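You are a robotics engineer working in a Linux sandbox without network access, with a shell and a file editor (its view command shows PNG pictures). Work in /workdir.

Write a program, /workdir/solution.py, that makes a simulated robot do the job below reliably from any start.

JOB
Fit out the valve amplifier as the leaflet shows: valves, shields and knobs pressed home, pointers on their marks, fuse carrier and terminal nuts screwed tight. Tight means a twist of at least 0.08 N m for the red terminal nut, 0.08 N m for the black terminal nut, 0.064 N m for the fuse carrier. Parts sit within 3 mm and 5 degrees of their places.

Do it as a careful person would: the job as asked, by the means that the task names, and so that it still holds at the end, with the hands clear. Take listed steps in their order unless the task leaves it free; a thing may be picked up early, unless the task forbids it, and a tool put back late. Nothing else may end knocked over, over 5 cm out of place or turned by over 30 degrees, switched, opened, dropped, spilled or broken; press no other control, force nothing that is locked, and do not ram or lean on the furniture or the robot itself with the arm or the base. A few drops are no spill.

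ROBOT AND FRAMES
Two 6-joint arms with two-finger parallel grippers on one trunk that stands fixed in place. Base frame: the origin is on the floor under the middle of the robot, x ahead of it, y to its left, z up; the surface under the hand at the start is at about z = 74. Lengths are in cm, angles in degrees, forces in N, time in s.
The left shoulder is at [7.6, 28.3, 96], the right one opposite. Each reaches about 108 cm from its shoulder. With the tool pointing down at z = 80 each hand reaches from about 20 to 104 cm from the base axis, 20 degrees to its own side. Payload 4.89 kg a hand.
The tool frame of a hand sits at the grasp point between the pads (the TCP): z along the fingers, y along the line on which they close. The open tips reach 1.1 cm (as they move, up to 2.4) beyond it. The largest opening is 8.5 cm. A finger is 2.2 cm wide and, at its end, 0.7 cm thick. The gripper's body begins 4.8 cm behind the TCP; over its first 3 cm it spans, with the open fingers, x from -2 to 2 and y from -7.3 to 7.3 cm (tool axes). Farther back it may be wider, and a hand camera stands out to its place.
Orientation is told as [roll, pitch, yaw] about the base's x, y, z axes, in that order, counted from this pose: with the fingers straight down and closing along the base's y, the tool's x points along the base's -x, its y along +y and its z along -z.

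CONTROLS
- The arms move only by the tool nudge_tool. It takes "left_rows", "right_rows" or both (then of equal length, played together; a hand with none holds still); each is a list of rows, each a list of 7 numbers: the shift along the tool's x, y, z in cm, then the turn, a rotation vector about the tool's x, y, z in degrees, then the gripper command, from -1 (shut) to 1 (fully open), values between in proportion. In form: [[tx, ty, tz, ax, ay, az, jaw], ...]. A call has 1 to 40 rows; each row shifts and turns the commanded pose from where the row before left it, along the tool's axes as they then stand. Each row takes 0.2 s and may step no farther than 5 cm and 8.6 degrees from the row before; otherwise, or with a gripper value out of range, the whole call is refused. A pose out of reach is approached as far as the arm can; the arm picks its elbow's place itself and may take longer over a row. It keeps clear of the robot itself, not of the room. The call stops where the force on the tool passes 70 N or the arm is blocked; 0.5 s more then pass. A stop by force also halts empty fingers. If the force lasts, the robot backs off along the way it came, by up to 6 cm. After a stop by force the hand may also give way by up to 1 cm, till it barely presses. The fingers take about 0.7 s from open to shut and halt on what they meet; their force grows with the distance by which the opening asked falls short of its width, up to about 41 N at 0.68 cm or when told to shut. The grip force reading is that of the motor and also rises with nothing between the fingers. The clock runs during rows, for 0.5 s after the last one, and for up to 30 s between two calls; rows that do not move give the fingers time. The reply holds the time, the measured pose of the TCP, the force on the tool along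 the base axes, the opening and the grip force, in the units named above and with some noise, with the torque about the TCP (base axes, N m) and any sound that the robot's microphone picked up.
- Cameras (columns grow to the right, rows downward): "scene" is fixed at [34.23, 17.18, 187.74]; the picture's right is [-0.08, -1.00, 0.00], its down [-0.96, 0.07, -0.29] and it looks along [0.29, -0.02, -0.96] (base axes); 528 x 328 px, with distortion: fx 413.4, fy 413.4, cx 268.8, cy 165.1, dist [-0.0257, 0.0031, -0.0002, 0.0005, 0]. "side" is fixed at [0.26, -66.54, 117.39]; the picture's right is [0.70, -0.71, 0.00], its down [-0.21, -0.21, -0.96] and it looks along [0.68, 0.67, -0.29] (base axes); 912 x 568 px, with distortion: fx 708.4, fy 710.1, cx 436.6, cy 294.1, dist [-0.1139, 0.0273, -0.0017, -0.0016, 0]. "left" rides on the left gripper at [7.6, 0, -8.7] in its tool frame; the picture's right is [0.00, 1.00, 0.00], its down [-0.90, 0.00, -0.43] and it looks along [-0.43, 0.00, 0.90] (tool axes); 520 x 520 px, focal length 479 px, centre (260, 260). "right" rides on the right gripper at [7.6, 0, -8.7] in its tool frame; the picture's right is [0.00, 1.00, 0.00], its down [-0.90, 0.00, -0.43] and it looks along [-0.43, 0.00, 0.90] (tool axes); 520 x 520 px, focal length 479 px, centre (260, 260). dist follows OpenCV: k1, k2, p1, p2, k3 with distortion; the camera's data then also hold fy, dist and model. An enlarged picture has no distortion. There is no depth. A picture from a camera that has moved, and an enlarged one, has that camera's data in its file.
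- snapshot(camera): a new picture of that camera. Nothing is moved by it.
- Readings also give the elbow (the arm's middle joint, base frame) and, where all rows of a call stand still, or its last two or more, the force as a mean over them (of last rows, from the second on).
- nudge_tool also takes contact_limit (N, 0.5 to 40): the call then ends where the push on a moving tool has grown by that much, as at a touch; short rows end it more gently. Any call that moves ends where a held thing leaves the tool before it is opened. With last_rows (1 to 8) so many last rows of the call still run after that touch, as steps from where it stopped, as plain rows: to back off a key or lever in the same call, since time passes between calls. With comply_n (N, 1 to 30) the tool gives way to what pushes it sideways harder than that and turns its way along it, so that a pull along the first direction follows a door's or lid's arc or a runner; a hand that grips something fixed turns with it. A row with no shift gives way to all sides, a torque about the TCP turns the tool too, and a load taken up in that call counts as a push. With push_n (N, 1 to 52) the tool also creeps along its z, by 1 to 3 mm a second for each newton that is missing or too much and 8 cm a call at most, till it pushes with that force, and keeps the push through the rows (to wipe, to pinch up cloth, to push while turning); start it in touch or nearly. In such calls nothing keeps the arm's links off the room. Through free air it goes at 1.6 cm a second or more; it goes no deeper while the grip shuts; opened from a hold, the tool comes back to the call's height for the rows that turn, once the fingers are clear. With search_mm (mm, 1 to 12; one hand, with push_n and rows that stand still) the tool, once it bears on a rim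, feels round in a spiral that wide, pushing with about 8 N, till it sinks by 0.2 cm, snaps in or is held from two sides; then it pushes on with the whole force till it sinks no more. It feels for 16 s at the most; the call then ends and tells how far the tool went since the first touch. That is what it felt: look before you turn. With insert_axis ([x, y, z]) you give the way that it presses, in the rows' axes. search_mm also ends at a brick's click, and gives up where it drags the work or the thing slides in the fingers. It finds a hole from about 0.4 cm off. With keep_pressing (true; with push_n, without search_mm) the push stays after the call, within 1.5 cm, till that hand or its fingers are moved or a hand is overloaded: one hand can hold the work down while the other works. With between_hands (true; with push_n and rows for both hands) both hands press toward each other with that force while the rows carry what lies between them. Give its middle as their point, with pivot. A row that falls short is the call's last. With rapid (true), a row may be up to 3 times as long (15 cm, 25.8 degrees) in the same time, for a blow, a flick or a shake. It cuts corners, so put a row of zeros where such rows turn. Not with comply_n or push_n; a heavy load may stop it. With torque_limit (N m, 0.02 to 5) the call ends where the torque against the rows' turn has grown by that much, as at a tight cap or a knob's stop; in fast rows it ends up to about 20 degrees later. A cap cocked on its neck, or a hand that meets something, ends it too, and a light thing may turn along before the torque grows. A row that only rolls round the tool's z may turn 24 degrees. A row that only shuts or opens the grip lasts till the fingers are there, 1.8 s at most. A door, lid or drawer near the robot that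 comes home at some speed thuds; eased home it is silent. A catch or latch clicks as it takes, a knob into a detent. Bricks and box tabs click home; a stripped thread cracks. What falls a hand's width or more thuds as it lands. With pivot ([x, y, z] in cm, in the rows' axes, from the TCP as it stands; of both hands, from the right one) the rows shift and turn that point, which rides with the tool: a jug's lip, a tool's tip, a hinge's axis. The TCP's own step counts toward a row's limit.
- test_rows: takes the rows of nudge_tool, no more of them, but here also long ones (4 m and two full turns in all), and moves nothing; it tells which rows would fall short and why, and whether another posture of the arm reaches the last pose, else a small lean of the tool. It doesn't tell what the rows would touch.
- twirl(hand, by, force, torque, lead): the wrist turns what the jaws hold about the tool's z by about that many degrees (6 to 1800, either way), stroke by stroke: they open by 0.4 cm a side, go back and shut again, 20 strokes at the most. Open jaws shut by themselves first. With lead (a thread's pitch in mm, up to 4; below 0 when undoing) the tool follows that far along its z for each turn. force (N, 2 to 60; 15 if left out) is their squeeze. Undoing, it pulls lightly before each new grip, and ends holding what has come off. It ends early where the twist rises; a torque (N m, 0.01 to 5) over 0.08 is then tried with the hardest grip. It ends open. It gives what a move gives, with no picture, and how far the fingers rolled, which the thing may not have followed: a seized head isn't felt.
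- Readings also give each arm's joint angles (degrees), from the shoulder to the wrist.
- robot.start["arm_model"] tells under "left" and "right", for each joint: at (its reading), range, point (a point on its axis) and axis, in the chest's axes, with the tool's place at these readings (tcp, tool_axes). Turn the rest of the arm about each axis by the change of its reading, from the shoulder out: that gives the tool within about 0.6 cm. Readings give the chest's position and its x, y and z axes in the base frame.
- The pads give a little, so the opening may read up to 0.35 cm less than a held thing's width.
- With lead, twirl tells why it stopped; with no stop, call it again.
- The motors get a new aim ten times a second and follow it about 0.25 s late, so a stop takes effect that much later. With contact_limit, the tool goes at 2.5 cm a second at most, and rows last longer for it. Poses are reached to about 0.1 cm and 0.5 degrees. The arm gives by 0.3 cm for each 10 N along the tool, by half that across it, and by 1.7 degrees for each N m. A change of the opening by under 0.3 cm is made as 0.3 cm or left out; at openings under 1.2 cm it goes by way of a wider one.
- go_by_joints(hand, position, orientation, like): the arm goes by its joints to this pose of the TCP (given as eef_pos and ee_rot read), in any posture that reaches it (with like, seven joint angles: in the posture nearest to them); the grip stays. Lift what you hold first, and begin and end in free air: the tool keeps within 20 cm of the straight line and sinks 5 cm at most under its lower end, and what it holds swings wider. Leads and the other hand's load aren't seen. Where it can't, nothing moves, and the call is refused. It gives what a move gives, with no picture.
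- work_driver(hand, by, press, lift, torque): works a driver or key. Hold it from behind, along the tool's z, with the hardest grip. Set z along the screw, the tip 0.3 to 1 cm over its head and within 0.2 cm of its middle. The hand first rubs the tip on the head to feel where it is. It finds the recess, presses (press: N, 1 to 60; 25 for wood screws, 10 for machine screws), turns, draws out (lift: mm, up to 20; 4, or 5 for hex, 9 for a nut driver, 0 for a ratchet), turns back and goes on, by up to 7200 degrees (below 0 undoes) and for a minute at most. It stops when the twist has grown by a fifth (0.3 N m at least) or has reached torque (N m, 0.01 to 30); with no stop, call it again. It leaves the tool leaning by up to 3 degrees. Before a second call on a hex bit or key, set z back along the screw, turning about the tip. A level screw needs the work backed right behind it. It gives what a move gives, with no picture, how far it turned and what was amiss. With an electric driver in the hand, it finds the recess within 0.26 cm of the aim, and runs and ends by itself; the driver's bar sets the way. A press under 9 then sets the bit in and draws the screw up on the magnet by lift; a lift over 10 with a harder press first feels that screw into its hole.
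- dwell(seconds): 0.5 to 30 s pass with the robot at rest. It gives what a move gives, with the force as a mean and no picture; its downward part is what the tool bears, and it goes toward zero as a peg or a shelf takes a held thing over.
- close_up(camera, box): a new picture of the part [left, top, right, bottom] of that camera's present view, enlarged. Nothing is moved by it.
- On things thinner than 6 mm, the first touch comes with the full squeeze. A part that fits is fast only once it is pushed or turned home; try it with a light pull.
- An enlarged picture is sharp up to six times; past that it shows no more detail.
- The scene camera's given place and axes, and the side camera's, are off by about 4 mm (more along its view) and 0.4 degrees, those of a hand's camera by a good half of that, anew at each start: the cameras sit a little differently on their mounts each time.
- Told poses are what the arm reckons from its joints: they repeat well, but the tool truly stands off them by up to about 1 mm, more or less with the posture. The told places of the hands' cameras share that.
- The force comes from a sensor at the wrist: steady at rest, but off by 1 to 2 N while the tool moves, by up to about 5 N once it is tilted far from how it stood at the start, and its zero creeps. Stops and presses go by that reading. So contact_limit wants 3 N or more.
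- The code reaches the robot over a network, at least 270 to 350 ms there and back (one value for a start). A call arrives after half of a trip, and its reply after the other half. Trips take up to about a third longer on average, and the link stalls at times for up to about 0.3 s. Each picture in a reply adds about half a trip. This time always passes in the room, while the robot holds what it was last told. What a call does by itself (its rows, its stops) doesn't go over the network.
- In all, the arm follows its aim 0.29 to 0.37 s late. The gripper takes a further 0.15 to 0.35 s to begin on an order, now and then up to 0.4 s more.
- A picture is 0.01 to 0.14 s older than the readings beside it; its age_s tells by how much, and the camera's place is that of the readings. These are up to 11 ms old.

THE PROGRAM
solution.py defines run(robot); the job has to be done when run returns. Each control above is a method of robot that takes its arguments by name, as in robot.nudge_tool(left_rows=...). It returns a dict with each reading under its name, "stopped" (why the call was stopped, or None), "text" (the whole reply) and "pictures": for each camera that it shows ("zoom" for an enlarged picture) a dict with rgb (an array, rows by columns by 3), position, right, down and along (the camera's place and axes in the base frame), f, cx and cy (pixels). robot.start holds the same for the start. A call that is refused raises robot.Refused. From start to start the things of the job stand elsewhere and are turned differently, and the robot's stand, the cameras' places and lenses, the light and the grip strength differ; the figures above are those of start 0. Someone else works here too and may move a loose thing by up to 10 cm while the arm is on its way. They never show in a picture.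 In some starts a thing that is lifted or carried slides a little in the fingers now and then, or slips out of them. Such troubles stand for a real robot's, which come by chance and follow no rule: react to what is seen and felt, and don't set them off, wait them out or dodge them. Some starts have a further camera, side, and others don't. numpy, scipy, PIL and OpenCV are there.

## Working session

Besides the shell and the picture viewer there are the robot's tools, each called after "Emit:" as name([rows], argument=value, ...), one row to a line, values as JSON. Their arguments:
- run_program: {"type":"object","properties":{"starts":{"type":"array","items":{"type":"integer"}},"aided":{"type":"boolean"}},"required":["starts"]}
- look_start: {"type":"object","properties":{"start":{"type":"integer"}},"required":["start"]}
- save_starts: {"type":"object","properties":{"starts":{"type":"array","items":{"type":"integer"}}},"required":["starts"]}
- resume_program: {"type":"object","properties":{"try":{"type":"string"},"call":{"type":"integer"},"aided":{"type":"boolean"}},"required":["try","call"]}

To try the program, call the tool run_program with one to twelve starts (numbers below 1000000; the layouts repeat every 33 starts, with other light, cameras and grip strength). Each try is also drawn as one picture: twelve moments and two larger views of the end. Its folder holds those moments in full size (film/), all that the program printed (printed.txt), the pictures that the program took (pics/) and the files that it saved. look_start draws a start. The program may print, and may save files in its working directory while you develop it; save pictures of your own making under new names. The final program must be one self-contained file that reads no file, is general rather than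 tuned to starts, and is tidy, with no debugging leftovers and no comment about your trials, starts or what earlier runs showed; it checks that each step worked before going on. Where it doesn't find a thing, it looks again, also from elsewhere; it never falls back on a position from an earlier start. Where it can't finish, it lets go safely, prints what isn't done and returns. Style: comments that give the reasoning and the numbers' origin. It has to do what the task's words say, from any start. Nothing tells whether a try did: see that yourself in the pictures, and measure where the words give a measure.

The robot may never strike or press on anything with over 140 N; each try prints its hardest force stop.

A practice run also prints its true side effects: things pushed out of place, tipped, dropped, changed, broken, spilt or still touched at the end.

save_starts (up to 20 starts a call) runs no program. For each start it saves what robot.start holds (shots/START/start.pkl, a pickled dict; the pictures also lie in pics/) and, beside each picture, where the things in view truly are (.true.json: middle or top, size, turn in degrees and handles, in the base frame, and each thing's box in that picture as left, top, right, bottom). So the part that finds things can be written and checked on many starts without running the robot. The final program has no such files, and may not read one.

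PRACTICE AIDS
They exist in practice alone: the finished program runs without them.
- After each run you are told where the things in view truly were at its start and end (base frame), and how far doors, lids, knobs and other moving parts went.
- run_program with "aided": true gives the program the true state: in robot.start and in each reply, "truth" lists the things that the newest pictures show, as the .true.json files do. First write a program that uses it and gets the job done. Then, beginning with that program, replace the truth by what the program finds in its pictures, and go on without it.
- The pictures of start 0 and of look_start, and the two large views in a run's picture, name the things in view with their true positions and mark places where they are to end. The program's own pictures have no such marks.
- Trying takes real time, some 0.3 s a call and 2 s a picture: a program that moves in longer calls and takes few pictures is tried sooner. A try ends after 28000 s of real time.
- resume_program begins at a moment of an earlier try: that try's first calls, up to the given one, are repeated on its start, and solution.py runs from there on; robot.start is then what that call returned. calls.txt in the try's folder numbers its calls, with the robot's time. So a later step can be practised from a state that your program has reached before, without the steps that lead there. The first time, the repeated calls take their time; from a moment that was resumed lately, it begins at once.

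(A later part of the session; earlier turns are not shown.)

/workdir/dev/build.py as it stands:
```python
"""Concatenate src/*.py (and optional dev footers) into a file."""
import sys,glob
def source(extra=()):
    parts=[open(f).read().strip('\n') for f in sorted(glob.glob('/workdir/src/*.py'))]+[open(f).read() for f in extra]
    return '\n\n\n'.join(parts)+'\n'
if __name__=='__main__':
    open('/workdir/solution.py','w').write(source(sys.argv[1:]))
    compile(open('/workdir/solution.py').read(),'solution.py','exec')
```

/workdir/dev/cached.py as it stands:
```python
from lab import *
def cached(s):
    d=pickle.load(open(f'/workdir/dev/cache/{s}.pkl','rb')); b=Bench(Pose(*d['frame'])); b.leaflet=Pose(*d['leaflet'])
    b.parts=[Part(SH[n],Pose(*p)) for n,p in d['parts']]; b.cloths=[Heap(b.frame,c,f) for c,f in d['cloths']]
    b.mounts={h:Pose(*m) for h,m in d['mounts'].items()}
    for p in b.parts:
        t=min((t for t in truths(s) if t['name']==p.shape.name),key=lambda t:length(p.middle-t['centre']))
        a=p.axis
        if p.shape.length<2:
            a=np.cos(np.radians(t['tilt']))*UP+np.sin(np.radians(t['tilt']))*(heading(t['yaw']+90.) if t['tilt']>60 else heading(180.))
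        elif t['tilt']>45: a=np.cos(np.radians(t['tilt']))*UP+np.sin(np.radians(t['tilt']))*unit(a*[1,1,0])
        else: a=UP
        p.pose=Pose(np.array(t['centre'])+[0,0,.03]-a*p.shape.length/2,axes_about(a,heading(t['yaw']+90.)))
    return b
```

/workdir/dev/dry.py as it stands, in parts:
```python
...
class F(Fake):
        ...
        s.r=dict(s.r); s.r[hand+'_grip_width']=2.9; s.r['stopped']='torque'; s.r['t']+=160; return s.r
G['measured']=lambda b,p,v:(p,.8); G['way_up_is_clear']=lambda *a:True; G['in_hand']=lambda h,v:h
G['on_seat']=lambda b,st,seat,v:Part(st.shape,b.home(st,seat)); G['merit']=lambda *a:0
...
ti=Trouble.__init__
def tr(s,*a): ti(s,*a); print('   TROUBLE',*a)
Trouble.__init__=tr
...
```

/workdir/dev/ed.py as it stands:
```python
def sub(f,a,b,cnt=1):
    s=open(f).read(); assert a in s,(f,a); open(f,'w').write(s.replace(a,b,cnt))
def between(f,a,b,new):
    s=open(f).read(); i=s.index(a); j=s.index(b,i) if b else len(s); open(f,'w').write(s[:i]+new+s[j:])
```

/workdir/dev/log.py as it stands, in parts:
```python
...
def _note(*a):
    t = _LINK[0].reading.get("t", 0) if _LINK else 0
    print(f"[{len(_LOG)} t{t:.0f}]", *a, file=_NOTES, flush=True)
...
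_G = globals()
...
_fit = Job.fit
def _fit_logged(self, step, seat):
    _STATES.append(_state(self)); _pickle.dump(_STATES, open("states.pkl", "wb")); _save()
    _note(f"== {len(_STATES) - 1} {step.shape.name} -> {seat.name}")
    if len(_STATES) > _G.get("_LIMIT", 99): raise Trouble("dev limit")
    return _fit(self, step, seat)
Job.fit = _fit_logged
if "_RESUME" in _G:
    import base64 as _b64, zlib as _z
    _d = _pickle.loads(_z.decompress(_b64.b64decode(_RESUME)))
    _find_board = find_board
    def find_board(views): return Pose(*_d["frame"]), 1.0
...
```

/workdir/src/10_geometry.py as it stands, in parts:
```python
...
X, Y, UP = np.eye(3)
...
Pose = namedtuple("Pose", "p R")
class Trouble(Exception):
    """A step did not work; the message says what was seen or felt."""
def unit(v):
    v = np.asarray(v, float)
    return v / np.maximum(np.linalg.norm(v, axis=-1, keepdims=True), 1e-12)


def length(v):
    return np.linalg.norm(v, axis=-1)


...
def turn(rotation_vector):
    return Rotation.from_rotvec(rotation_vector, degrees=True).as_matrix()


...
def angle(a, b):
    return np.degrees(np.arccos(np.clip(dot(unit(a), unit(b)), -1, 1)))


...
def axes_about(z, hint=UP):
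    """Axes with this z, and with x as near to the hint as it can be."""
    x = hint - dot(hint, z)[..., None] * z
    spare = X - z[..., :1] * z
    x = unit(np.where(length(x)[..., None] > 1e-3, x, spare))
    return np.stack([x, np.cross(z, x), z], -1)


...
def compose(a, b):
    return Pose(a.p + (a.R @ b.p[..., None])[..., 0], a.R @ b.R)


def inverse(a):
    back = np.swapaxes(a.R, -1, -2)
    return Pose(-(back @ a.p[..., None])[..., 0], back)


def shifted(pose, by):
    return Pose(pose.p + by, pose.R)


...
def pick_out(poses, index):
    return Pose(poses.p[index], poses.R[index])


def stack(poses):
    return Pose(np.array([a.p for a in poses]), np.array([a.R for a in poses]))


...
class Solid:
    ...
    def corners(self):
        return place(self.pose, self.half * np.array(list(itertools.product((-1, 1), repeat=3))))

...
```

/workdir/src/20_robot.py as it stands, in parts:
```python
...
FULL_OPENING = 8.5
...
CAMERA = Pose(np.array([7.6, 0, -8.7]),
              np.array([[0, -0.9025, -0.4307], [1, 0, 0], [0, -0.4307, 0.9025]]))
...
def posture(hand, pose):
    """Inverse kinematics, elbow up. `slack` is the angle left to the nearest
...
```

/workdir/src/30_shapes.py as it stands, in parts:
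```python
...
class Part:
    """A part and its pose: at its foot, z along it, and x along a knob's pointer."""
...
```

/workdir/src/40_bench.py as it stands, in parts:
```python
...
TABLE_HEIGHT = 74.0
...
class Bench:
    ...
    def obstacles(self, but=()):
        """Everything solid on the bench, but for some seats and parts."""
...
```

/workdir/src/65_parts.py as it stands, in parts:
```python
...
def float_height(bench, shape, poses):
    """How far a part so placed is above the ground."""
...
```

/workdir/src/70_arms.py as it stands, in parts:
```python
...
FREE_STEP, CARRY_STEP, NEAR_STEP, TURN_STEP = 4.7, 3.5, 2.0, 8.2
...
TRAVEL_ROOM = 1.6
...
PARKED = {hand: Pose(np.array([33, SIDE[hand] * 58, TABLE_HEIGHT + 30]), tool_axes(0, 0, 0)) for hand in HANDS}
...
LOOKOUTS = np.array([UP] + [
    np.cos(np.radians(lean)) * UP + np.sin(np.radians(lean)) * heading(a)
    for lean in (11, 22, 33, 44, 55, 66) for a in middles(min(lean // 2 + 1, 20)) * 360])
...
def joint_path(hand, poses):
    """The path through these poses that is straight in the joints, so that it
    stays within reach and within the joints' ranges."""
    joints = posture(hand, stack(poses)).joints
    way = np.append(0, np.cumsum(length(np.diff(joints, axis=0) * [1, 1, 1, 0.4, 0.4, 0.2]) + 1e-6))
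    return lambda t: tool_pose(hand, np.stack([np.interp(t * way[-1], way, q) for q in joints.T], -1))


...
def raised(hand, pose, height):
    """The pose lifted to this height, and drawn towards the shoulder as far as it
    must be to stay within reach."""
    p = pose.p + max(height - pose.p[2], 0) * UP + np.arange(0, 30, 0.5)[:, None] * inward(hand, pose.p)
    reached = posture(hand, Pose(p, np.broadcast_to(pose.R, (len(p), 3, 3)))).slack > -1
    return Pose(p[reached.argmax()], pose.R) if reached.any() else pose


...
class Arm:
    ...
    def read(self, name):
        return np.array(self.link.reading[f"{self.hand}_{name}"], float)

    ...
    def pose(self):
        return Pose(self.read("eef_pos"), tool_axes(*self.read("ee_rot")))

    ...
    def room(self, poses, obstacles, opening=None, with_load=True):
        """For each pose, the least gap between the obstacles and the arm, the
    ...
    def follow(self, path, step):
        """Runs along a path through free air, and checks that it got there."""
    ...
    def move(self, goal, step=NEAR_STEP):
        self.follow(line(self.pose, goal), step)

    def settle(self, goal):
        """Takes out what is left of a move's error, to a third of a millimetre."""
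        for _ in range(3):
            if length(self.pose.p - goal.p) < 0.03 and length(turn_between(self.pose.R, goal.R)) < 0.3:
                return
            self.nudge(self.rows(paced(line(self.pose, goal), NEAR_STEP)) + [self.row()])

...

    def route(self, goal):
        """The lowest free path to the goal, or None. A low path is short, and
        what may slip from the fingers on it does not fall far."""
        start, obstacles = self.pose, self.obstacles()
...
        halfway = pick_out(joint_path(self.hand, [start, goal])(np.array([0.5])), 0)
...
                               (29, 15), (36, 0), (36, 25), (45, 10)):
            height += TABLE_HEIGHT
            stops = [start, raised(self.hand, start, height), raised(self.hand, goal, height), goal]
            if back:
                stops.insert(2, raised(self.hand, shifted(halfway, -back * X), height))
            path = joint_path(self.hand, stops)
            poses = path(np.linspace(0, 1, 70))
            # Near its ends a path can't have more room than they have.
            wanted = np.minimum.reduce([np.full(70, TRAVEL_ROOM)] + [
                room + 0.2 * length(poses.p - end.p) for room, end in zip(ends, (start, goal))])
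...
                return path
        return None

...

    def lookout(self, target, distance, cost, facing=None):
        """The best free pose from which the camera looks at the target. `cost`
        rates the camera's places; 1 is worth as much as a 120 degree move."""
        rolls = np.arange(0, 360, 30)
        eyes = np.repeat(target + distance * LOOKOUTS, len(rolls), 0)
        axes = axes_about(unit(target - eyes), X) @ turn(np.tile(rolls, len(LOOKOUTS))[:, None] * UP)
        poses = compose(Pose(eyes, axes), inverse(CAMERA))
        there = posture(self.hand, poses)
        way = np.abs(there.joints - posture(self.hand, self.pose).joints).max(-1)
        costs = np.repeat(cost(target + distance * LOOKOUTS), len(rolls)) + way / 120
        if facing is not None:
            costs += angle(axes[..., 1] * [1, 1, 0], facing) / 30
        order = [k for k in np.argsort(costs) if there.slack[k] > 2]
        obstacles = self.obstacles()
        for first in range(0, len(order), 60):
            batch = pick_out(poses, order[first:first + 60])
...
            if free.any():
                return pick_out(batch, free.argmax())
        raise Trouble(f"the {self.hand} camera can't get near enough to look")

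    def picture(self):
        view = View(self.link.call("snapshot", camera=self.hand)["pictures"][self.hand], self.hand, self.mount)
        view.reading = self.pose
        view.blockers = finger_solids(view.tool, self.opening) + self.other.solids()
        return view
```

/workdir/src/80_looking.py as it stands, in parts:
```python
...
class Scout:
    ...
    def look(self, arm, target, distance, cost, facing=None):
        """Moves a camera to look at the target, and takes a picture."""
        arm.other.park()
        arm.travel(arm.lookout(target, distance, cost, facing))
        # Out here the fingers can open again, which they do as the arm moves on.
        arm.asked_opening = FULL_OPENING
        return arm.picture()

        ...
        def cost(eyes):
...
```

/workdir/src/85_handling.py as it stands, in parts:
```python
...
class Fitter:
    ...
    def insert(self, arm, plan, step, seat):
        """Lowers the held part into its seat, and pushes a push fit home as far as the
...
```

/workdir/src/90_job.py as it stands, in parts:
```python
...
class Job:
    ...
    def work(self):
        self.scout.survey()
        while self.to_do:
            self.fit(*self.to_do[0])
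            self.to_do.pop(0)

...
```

```bash
cd /workdir; python - <<'E'
import sys; sys.path.insert(0,'dev')
from ed import *
sub('dev/dry.py',"G['measured']=lambda b,p,v:(p,.8)","G['measured']=lambda b,p,v:(Part(p.shape,shifted(p.pose,UP*max(0,-float_height(b,p.shape,stack([p.pose]))[0]))),.8)")
sub('dev/log.py',"    return _fit(self, step, seat)\n","""    try:
        return _fit(self, step, seat)
    except Trouble:
        if not _G.get("_SKIP"): raise
        _note("SKIPPED")
""")
E
echo '_SKIP = True; TRIES = 3' > dev/opt.py
python dev/dry.py 1 23 6 5 2>&1 | tail; python dev/build.py dev/opt.py dev/log.py
```

```text
   TROUBLE there is no free way for the left arm
1 left 0 robot time 1263.7 cpu 15
   TROUBLE there is no free way for the left arm
23 left 0 robot time 1210.0 cpu 10
   TROUBLE there is no free way for the right arm
6 left 0 robot time 1191.5 cpu 8
5 left 0 robot time 1260.4 cpu 11
```

```bash
cd /workdir; sed -i "s|print('   TROUBLE',\*a)|print('   TROUBLE',*a,[f.name for f in __import__('traceback').extract_stack()][-6:-1])|" dev/dry.py; python dev/dry.py 23 6 2>&1 | tail
```

```text
   TROUBLE there is no free way for the left arm ['next_part', 'examine', 'views_of', 'look', 'travel']
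23 left 0 robot time 1210.0 cpu 13
   TROUBLE there is no free way for the right arm ['next_part', 'examine', 'views_of', 'look', 'travel']
6 left 0 robot time 1191.5 cpu 9
```

```bash
cd /workdir; cat > /tmp/dbg.py <<'E'
import sys; sys.argv=['x']; exec(open('/workdir/dev/dry.py').read())
rt=Arm.route
def route(self,goal):
    p=rt(self,goal)
    if p is None:
        ob=self.obstacles(); print('noroute',self.hand,self.pose.p,posture(self.hand,self.pose).joints,goal.p,posture(self.hand,goal).joints,self.room(stack([self.pose,goal]),ob),self.asked_opening)
        for h in (0,13,23,36):
            st=[self.pose,raised(self.hand,self.pose,74+h),raised(self.hand,goal,74+h),goal]
            P=joint_path(self.hand,st)(np.linspace(0,1,24)); print(h,self.room(P,ob).round(1))
    return p
Arm.route=route
for s in (23,6):
    r=F(s,G); b=C.cached(s); job=Job(r); job.bench.__dict__.update(b.__dict__); job.scout.survey=lambda:None; job.work()
E
python /tmp/dbg.py
```

```text
noroute left [81.51 21.7  88.68] [ -4.9   39.63  96.55 168.42  56.73 -41.01] [89.78 50.81 84.62] [-12.95  48.47  79.12 157.94  97.64 -94.63] [0.2  2.74] 4.4399999999999995
0 [ 0.2 -0.5 -0.6 -0.7  0.1  1.6  2.8  3.   3.   3.   3.   3.   3.   3.   3.   2.1  1.5  0.4 -0.8 -1.1 -0.8  0.5  1.8  2.7]
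13 [ 0.2 -0.5 -0.7 -0.6  0.5  2.   3.   3.   3.   3.   3.   3.   3.   3.   2.6  1.6  0.1 -0.5 -0.5 -0.2  1.3  2.9  3.   2.7]
23 [0.2 0.4 0.8 2.1 3.  3.  3.  3.  3.  3.  3.  3.  3.  3.  3.  3.  3.  3.  3.  3.  3.  3.  3.  2.7]
36 [0.2 0.3 2.  3.  3.  3.  3.  3.  3.  3.  3.  3.  3.  3.  3.  3.  3.  3.  3.  3.  3.  3.  3.  2.7]
noroute left [81.51 21.7  88.68] [ -4.9   39.63  96.55 168.42  56.73 -41.01] [89.78 50.81 84.62] [-12.95  48.47  79.12 157.94  97.64 -94.63] [0.2  2.74] 4.4399999999999995
0 [ 0.2 -0.5 -0.6 -0.7  0.1  1.6  2.8  3.   3.   3.   3.   3.   3.   3.   3.   2.1  1.5  0.4 -0.8 -1.1 -0.8  0.5  1.8  2.7]
13 [ 0.2 -0.5 -0.7 -0.6  0.5  2.   3.   3.   3.   3.   3.   3.   3.   3.   2.6  1.6  0.1 -0.5 -0.5 -0.2  1.3  2.9  3.   2.7]
23 [0.2 0.4 0.8 2.1 3.  3.  3.  3.  3.  3.  3.  3.  3.  3.  3.  3.  3.  3.  3.  3.  3.  3.  3.  2.7]
36 [0.2 0.3 2.  3.  3.  3.  3.  3.  3.  3.  3.  3.  3.  3.  3.  3.  3.  3.  3.  3.  3.  3.  3.  2.7]
   TROUBLE there is no free way for the left arm ['next_part', 'examine', 'views_of', 'look', 'travel']
noroute right [82.77 -9.68 88.29] [  -1.02   57.51   54.1    88.04   33.06 -117.5 ] [ 88.61 -46.95  85.36] [ -15.29   72.86   13.13   66.14   81.44 -116.98] [0.73 3.  ] 4.359999999999999
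0 [0.7 0.7 1.6 2.8 3.  2.2 2.1 2.8 3.  3.  3.  3.  3.  3.  3.  3.  3.  3.  3.  3.  3.  3.  3.  3. ]
13 [0.7 0.7 1.7 3.  2.8 2.3 2.6 3.  3.  3.  3.  3.  3.  3.  3.  3.  3.  3.  3.  3.  3.  3.  3.  3. ]
23 [0.7 0.9 3.  3.  3.  3.  3.  3.  3.  3.  3.  3.  3.  3.  3.  3.  3.  3.  3.  3.  3.  3.  3.  3. ]
36 [0.7 0.5 2.5 3.  3.  3.  3.  3.  3.  3.  3.  3.  3.  3.  3.  3.  3.  3.  3.  3.  3.  3.  3.  3. ]
noroute right [82.77 -9.68 88.29] [  -1.02   57.51   54.1    88.04   33.06 -117.5 ] [ 88.61 -46.95  85.36] [ -15.29   72.86   13.13   66.14   81.44 -116.98] [0.73 3.  ] 4.359999999999999
0 [0.7 0.7 1.6 2.8 3.  2.2 2.1 2.8 3.  3.  3.  3.  3.  3.  3.  3.  3.  3.  3.  3.  3.  3.  3.  3. ]
13 [0.7 0.7 1.7 3.  2.8 2.3 2.6 3.  3.  3.  3.  3.  3.  3.  3.  3.  3.  3.  3.  3.  3.  3.  3.  3. ]
23 [0.7 0.9 3.  3.  3.  3.  3.  3.  3.  3.  3.  3.  3.  3.  3.  3.  3.  3.  3.  3.  3.  3.  3.  3. ]
36 [0.7 0.5 2.5 3.  3.  3.  3.  3.  3.  3.  3.  3.  3.  3.  3.  3.  3.  3.  3.  3.  3.  3.  3.  3. ]
   TROUBLE there is no free way for the right arm ['next_part', 'examine', 'views_of', 'look', 'travel']
```

```bash
cd /workdir; python - <<'E'
import sys; sys.path.insert(0,'dev')
from ed import *
f='src/70_arms.py'
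between(f,'    def route(self, goal)','    def lookout','''    def in_the_open(self, pose, obstacles):
        """The pose, lifted straight up out of a narrow place if it is in one."""
        lifted = stack([raised(self.hand, pose, pose.p[2] + k) for k in range(12)])
        room = self.room(lifted, obstacles)
        room[np.minimum.accumulate(room) < min(room[0], 0.5) - 0.3] = -1
        return pick_out(lifted, np.minimum(room, TRAVEL_ROOM).argmax())

    def route(self, start, goal, obstacles):
        """The lowest free path between two poses, or None. A low path is short,
        and what may slip from the fingers on it does not fall far."""
        ends = self.room(stack([start, goal]), obstacles) - 0.15
        halfway = pick_out(joint_path(self.hand, [start, goal])(np.array([0.5])), 0)
        for height, back in ((0, 0), (8, 0), (13, 0), (18, 0), (23, 0), (18, 15), (29, 0),
                             (29, 15), (36, 0), (36, 25), (45, 10)):
            height += TABLE_HEIGHT
            stops = [start, raised(self.hand, start, height), raised(self.hand, goal, height), goal]
            if back:
                stops.insert(2, raised(self.hand, shifted(halfway, -back * X), height))
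            path = joint_path(self.hand, stops)
            poses = path(np.linspace(0, 1, 70))
            # Near its ends a path can't have more room than they have.
            wanted = np.minimum.reduce([np.full(70, TRAVEL_ROOM)] + [
                room + 0.15 * length(poses.p - end.p) for room, end in zip(ends, (start, goal))])
            if (self.room(poses, obstacles) >= wanted).all():
                return path
        return None

    def try_travel(self, goal):
        """Goes to the goal if there is a free way; tells whether there was. Narrow
        places are left and entered in moves of their own, which cut no corners."""
        obstacles = self.obstacles()
        start, end = (self.in_the_open(pose, obstacles) for pose in (self.pose, goal))
        path = self.route(start, end, obstacles)
        if path is not None:
            if length(start.p - self.pose.p) > 0.5:
                self.move(start)
            self.follow(path, CARRY_STEP if self.held else FREE_STEP)
            if length(end.p - goal.p) > 0.5:
                self.settle(end)
                self.move(goal)
        return path is not None

    def travel(self, goal):
        if not self.try_travel(goal):
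            raise Trouble(f"there is no free way for the {self.hand} arm")

    def park(self):
        if length(self.pose.p - PARKED[self.hand].p) > 5:
            self.travel(PARKED[self.hand])

''')
between(f,'    def lookout','    def picture','''    def look_at(self, target, distance, cost, facing=None):
        """Goes to the best free pose from which the camera looks at the target. `cost`
        rates the camera's places; 1 is worth as much as a 120 degree move."""
        rolls = np.arange(0, 360, 30)
        eyes = np.repeat(target + distance * LOOKOUTS, len(rolls), 0)
        axes = axes_about(unit(target - eyes), X) @ turn(np.tile(rolls, len(LOOKOUTS))[:, None] * UP)
        poses = compose(Pose(eyes, axes), inverse(CAMERA))
        there = posture(self.hand, poses)
        way = np.abs(there.joints - posture(self.hand, self.pose).joints).max(-1)
        costs = np.repeat(cost(target + distance * LOOKOUTS), len(rolls)) + way / 120
        if facing is not None:
            costs += angle(axes[..., 1] * [1, 1, 0], facing) / 30
        order = [k for k in np.argsort(costs) if there.slack[k] > 2]
        obstacles = self.obstacles()
        for first in range(0, len(order), 30):
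            batch = pick_out(poses, order[first:first + 30])
            free = self.room(batch, obstacles, FULL_OPENING) > TRAVEL_ROOM + 0.6
            if free.any() and self.try_travel(pick_out(batch, free.argmax())):
                return
        raise Trouble(f"the {self.hand} camera can't get near enough to look")

''')
sub('src/80_looking.py','arm.travel(arm.lookout(target, distance, cost, facing))','arm.look_at(target, distance, cost, facing)')
E
(python dev/dry.py $(seq 0 2 32) > /tmp/a.txt 2>&1 & python dev/dry.py $(seq 1 2 31) > /tmp/b.txt 2>&1; wait); cat /tmp/a.txt /tmp/b.txt | cut -c1-200;  python dev/build.py dev/opt.py dev/log.py
```

```text
0 left 0 robot time 1125.8 cpu 14
2 left 0 robot time 1158.7 cpu 10
4 left 0 robot time 1153.9 cpu 10
6 left 0 robot time 1220.9 cpu 10
8 left 0 robot time 1150.1 cpu 11
10 left 0 robot time 1221.0 cpu 17
12 left 0 robot time 1136.0 cpu 13
14 left 0 robot time 1144.4 cpu 11
16 left 0 robot time 1156.4 cpu 14
18 left 0 robot time 1214.2 cpu 12
20 left 0 robot time 1188.5 cpu 12
22 left 0 robot time 1174.6 cpu 10
24 left 0 robot time 1173.0 cpu 9
26 left 0 robot time 1190.7 cpu 13
28 left 0 robot time 1178.6 cpu 12
30 left 0 robot time 1135.9 cpu 13
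32 left 0 robot time 1245.3 cpu 13
1 left 0 robot time 1298.1 cpu 18
3 left 0 robot time 1150.4 cpu 10
5 left 0 robot time 1291.3 cpu 13
7 left 0 robot time 1261.3 cpu 13
   TROUBLE no hand can get at the fuse carrier ['<module>', 'work', 'fit', 'advance', 'fetch']
   TROUBLE no hand can get at the fuse carrier ['<module>', 'work', 'fit', 'advance', 'fetch']
   TROUBLE no hand can get at the fuse carrier ['<module>', 'work', 'fit', 'advance', 'fetch']
   TROUBLE no hand can get at the fuse carrier ['<module>', 'work', 'fit', 'advance', 'fetch']
   TROUBLE no hand can get at the fuse carrier ['<module>', 'work', 'fit', 'advance', 'fetch']
   TROUBLE no hand can get at the fuse carrier ['<module>', 'work', 'fit', 'advance', 'fetch']
   TROUBLE no hand can get at the fuse carrier ['<module>', 'work', 'fit', 'advance', 'fetch']
   TROUBLE no hand can get at the fuse carrier ['<module>', 'work', 'fit', 'advance', 'fetch']
   TROUBLE no hand can get at the fuse carrier ['<module>', 'work', 'fit', 'advance', 'fetch']
   TROUBLE no hand can get at the fuse carrier ['<module>', 'work', 'fit']
STOP no hand can get at the fuse carrier
9 left 13 robot time 461.1 cpu 55
11 left 0 robot time 1262.6 cpu 14
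13 left 0 robot time 1204.7 cpu 14
   TROUBLE there is no free way for the right arm ['fit', 'advance', 'fetch', 'insert', 'travel']
15 left 0 robot time 1205.9 cpu 12
17 left 0 robot time 1189.1 cpu 11
19 left 0 robot time 1179.1 cpu 11
21 left 0 robot time 1176.7 cpu 10
23 left 0 robot time 1245.8 cpu 12
25 left 0 robot time 1119.5 cpu 9
27 left 0 robot time 1228.8 cpu 11
29 left 0 robot time 1131.2 cpu 9
31 left 0 robot time 1207.9 cpu 14
```

Emit:
run_program(starts=[0,2,12,23])

```text
start 0: the program ran to its end; ended at 1588 s after 574 calls; force stops 0; side effects: none; picture: runs/012_start0/film.png
truly, at the start (base frame, cm): rectifier valve middle [83.7, 47.1, 75.9], turned 115.0 degrees; power valve middle [74.0, 27.4, 76.4], turned -163.0 degrees; power valve middle [91.2, 35.2, 75.6], turned -39.0 degrees; power valve middle [79.0, -22.0, 79.9], turned -90.0 degrees; power valve middle [83.6, -34.8, 76.4], turned 170.0 degrees; small valve middle [69.0, 36.5, 79.0], turned -90.0 degrees; valve shield middle [61.4, 36.0, 76.2], turned 91.0 degrees; small valve middle [69.0, -22.0, 79.0], turned -90.0 degrees; valve shield middle [76.8, -36.8, 76.2], turned -69.0 degrees; pointer knob middle [56.3, -11.6, 75.7], turned 32.0 degrees; pointer knob middle [50.0, 2.4, 74.9], turned -155.0 degrees; pointer knob middle [60.9, -30.8, 75.7], turned -122.0 degrees; red terminal nut middle [50.6, 27.6, 74.7], turned 7.0 degrees; black terminal nut middle [61.2, 25.7, 75.5], turned -51.0 degrees; fuse carrier middle [62.6, 47.4, 74.9], turned 93.0 degrees; teal recital t-shirt middle [63.9, 59.0, 77.5], its own corners (two of the hem, then the upper outer ends) [[55.8, 59.5, 74.2], [63.4, 61.3, 74.1], [65.5, 49.1, 74.1], [57.9, 66.3, 74.3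]], the middle of its top edge [73.1, 53.7, 74.2], 17% lying open
truly, at the end (base frame, cm): rectifier valve middle [72.3, 16.0, 85.5], turned 30.0 degrees; power valve middle [72.1, 3.1, 85.0], turned -122.0 degrees; power valve middle [72.3, 9.2, 84.9], turned 28.0 degrees; power valve middle [72.2, -2.8, 84.9], turned -44.0 degrees; power valve middle [72.1, -8.8, 85.0], turned 145.0 degrees; small valve middle [66.3, 11.8, 82.9], turned -107.0 degrees; valve shield middle [66.3, 11.8, 83.1], turned 25.0 degrees; small valve middle [66.3, 6.4, 82.9], turned -60.0 degrees; valve shield middle [66.3, 6.4, 83.1], turned 167.0 degrees; pointer knob middle [66.4, -4.8, 81.2], turned -90.0 degrees; pointer knob middle [66.5, 0.6, 81.2], turned -90.0 degrees; pointer knob middle [66.4, -10.2, 81.2], turned -89.0 degrees; red terminal nut middle [79.8, -4.0, 81.6], turned 12.0 degrees; black terminal nut middle [79.8, -10.0, 81.6], turned -49.0 degrees; fuse carrier middle [66.3, 17.2, 81.9], turned -72.0 degrees; yellow patch plug middle [34.7, 70.9, 74.7], turned -90.0 degrees
The amplifier is fitted out.

start 2: the program ran to its end; ended at 1589 s after 544 calls; force stops 0; side effects: none; picture: runs/012_start2/film.png
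truly, at the start (base frame, cm): rectifier valve middle [93.5, 19.5, 80.2], turned 25.0 degrees; power valve middle [93.4, 26.7, 76.4], turned -151.0 degrees; power valve middle [89.0, 11.0, 79.9], turned -90.0 degrees; power valve middle [87.8, -49.1, 76.4], turned 137.0 degrees; power valve middle [80.1, -55.6, 75.9], turned 132.0 degrees; small valve middle [79.0, 21.5, 79.0], turned -90.0 degrees; valve shield middle [64.8, 12.6, 76.2], turned -6.0 degrees; small valve middle [79.0, -37.0, 79.0], turned -90.0 degrees; valve shield middle [89.5, -54.4, 75.9], turned -33.0 degrees; pointer knob middle [56.6, -34.7, 74.9], turned 13.0 degrees; pointer knob middle [65.0, -36.2, 75.7], turned 149.0 degrees; pointer knob middle [70.3, -47.8, 75.7], turned 37.0 degrees; red terminal nut middle [68.2, 6.0, 75.5], turned -105.0 degrees; black terminal nut middle [66.9, -2.3, 75.5], turned 48.0 degrees; fuse carrier middle [73.4, 22.6, 75.7], turned 119.0 degrees; duster middle [77.7, -64.2, 75.6], its own corners [[90.3, -56.3, 74.0], [81.9, -62.3, 74.1], [71.4, -70.9, 74.1], [83.9, -67.9, 75.8]], 27% lying open
truly, at the end (base frame, cm): rectifier valve middle [82.3, 1.0, 85.5], turned 31.0 degrees; power valve middle [82.2, -11.8, 85.0], turned -60.0 degrees; power valve middle [82.3, -5.9, 85.0], turned -45.0 degrees; power valve middle [82.3, -17.8, 85.0], turned -79.0 degrees; power valve middle [82.2, -23.8, 84.9], turned 111.0 degrees; small valve middle [76.3, -3.2, 82.9], turned -90.0 degrees; valve shield middle [76.3, -3.2, 83.1], turned -170.0 degrees; small valve middle [76.3, -8.6, 83.0], turned -89.0 degrees; valve shield middle [76.2, -8.6, 83.1], turned -176.0 degrees; pointer knob middle [76.4, -14.4, 81.2], turned -90.0 degrees; pointer knob middle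 [76.4, -19.8, 81.2], turned -90.0 degrees; pointer knob middle [76.4, -25.2, 81.2], turned -90.0 degrees; red terminal nut middle [89.8, -19.0, 81.6], turned -104.0 degrees; black terminal nut middle [89.8, -25.0, 81.6], turned -36.0 degrees; fuse carrier middle [52.3, 0.7, 75.7], turned 38.0 degrees; yellow patch plug middle [44.7, 55.9, 74.7], turned -90.0 degrees
The amplifier is fitted out.

start 12: the program ran to its end; ended at 1673 s after 574 calls; force stops 0; side effects: none; picture: runs/012_start12/film.png
truly, at the start (base frame, cm): rectifier valve middle [99.1, 17.6, 75.9], turned -16.0 degrees; power valve middle [94.4, 24.1, 79.6], turned 118.0 degrees; power valve middle [92.3, 31.3, 76.0], turned 157.0 degrees; power valve middle [83.3, -49.1, 76.4], turned -126.0 degrees; power valve middle [82.6, -36.6, 76.4], turned -180.0 degrees; small valve middle [79.0, 21.5, 79.0], turned -90.0 degrees; valve shield middle [64.2, 21.4, 76.2], turned 87.0 degrees; small valve middle [79.0, -37.0, 79.0], turned -90.0 degrees; valve shield middle [77.1, -56.0, 75.8], turned 74.0 degrees; pointer knob middle [61.0, -30.2, 74.9], turned -102.0 degrees; pointer knob middle [67.0, -13.5, 75.7], turned 123.0 degrees; pointer knob middle [69.4, -49.1, 75.7], turned -119.0 degrees; red terminal nut middle [71.3, 8.1, 75.5], turned -114.0 degrees; black terminal nut middle [67.0, -0.3, 75.5], turned -16.0 degrees; fuse carrier middle [72.7, 27.9, 75.7], turned -115.0 degrees; teal recital t-shirt middle [73.9, 44.0, 77.5], its own corners (two of the hem, then the upper outer ends) [[65.8, 44.5, 74.2], [73.4, 46.3, 74.1], [75.5, 34.1, 74.1], [67.8, 51.3, 74.3]], the middle of its top edge [83.1, 38.7, 74.2], 17% lying open
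truly, at the end (base frame, cm): rectifier valve middle [82.2, 1.0, 85.5], turned -87.0 degrees; power valve middle [82.2, -11.8, 84.9], turned 119.0 degrees; power valve middle [82.2, -5.8, 85.0], turned 171.0 degrees; power valve middle [82.1, -23.8, 85.0], turned -90.0 degrees; power valve middle [82.2, -17.8, 84.9], turned 161.0 degrees; small valve middle [76.2, -3.2, 82.9], turned -90.0 degrees; valve shield middle [76.2, -3.2, 83.1], turned 176.0 degrees; small valve middle [76.2, -8.6, 82.9], turned -91.0 degrees; valve shield middle [76.2, -8.6, 83.1], turned 3.0 degrees; pointer knob middle [76.4, -19.8, 81.2], turned -90.0 degrees; pointer knob middle [76.4, -14.4, 81.2], turned -90.0 degrees; pointer knob middle [76.4, -25.2, 81.2], turned -90.0 degrees; red terminal nut middle [89.8, -19.0, 81.6], turned 160.0 degrees; black terminal nut middle [89.8, -25.0, 81.6], turned -155.0 degrees; fuse carrier middle [76.2, 2.2, 81.9], turned 115.0 degrees; yellow patch plug middle [44.7, 55.9, 74.7], turned -90.0 degrees
The amplifier is fitted out.

start 23: the program ran to its end; ended at 1722 s after 586 calls; force stops 0; side effects: none; picture: runs/012_start23/film.png
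truly, at the start (base frame, cm): rectifier valve middle [96.6, 37.4, 76.5], turned -57.0 degrees; power valve middle [94.8, 51.9, 75.6], turned 63.0 degrees; power valve middle [88.9, 45.0, 79.9], turned 102.0 degrees; power valve middle [92.2, -29.0, 76.4], turned 109.0 degrees; power valve middle [84.0, -17.4, 76.4], turned -167.0 degrees; small valve middle [79.0, 41.5, 79.0], turned -90.0 degrees; valve shield middle [73.6, 38.8, 76.2], turned 28.0 degrees; small valve middle [79.0, -17.0, 79.0], turned -90.0 degrees; valve shield middle [82.3, -25.2, 76.2], turned -24.0 degrees; pointer knob middle [61.2, 4.7, 75.3], turned 71.0 degrees; pointer knob middle [61.1, -9.0, 75.2], turned 106.0 degrees; pointer knob middle [51.4, -22.6, 74.9], turned 147.0 degrees; red terminal nut middle [60.3, 26.7, 74.7], turned 0.0 degrees; black terminal nut middle [56.3, 17.0, 74.7], turned 88.0 degrees; fuse carrier middle [63.9, 42.8, 75.7], turned -103.0 degrees; teal recital t-shirt middle [73.9, 64.0, 77.5], its own corners (two of the hem, then the upper outer ends) [[65.8, 64.5, 74.2], [73.4, 66.3, 74.1], [75.5, 54.1, 74.1], [67.9, 71.3, 74.3]], the middle of its top edge [83.1, 58.7, 74.2], 17% lying open
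truly, at the end (base frame, cm): rectifier valve middle [82.2, 21.0, 85.6], turned 44.0 degrees; power valve middle [82.2, 8.1, 85.0], turned 146.0 degrees; power valve middle [82.2, 14.2, 85.0], turned 147.0 degrees; power valve middle [82.2, -3.8, 85.0], turned -169.0 degrees; power valve middle [82.2, 2.2, 85.0], turned 162.0 degrees; small valve middle [76.2, 16.8, 82.9], turned -90.0 degrees; valve shield middle [76.2, 16.8, 83.1], turned 169.0 degrees; small valve middle [76.2, 11.4, 82.9], turned -90.0 degrees; valve shield middle [76.2, 11.4, 83.1], turned -172.0 degrees; pointer knob middle [76.4, 5.6, 81.2], turned -90.0 degrees; pointer knob middle [76.4, 0.2, 81.2], turned -90.0 degrees; pointer knob middle [76.4, -5.2, 81.2], turned -90.0 degrees; red terminal nut middle [89.8, 1.0, 81.6], turned -24.0 degrees; black terminal nut middle [89.8, -5.0, 81.6], turned 46.0 degrees; fuse carrier middle [76.2, 22.2, 81.9], turned 130.0 degrees; yellow patch plug middle [44.7, 75.9, 74.7], turned -90.0 degrees
The amplifier is fitted out.
```

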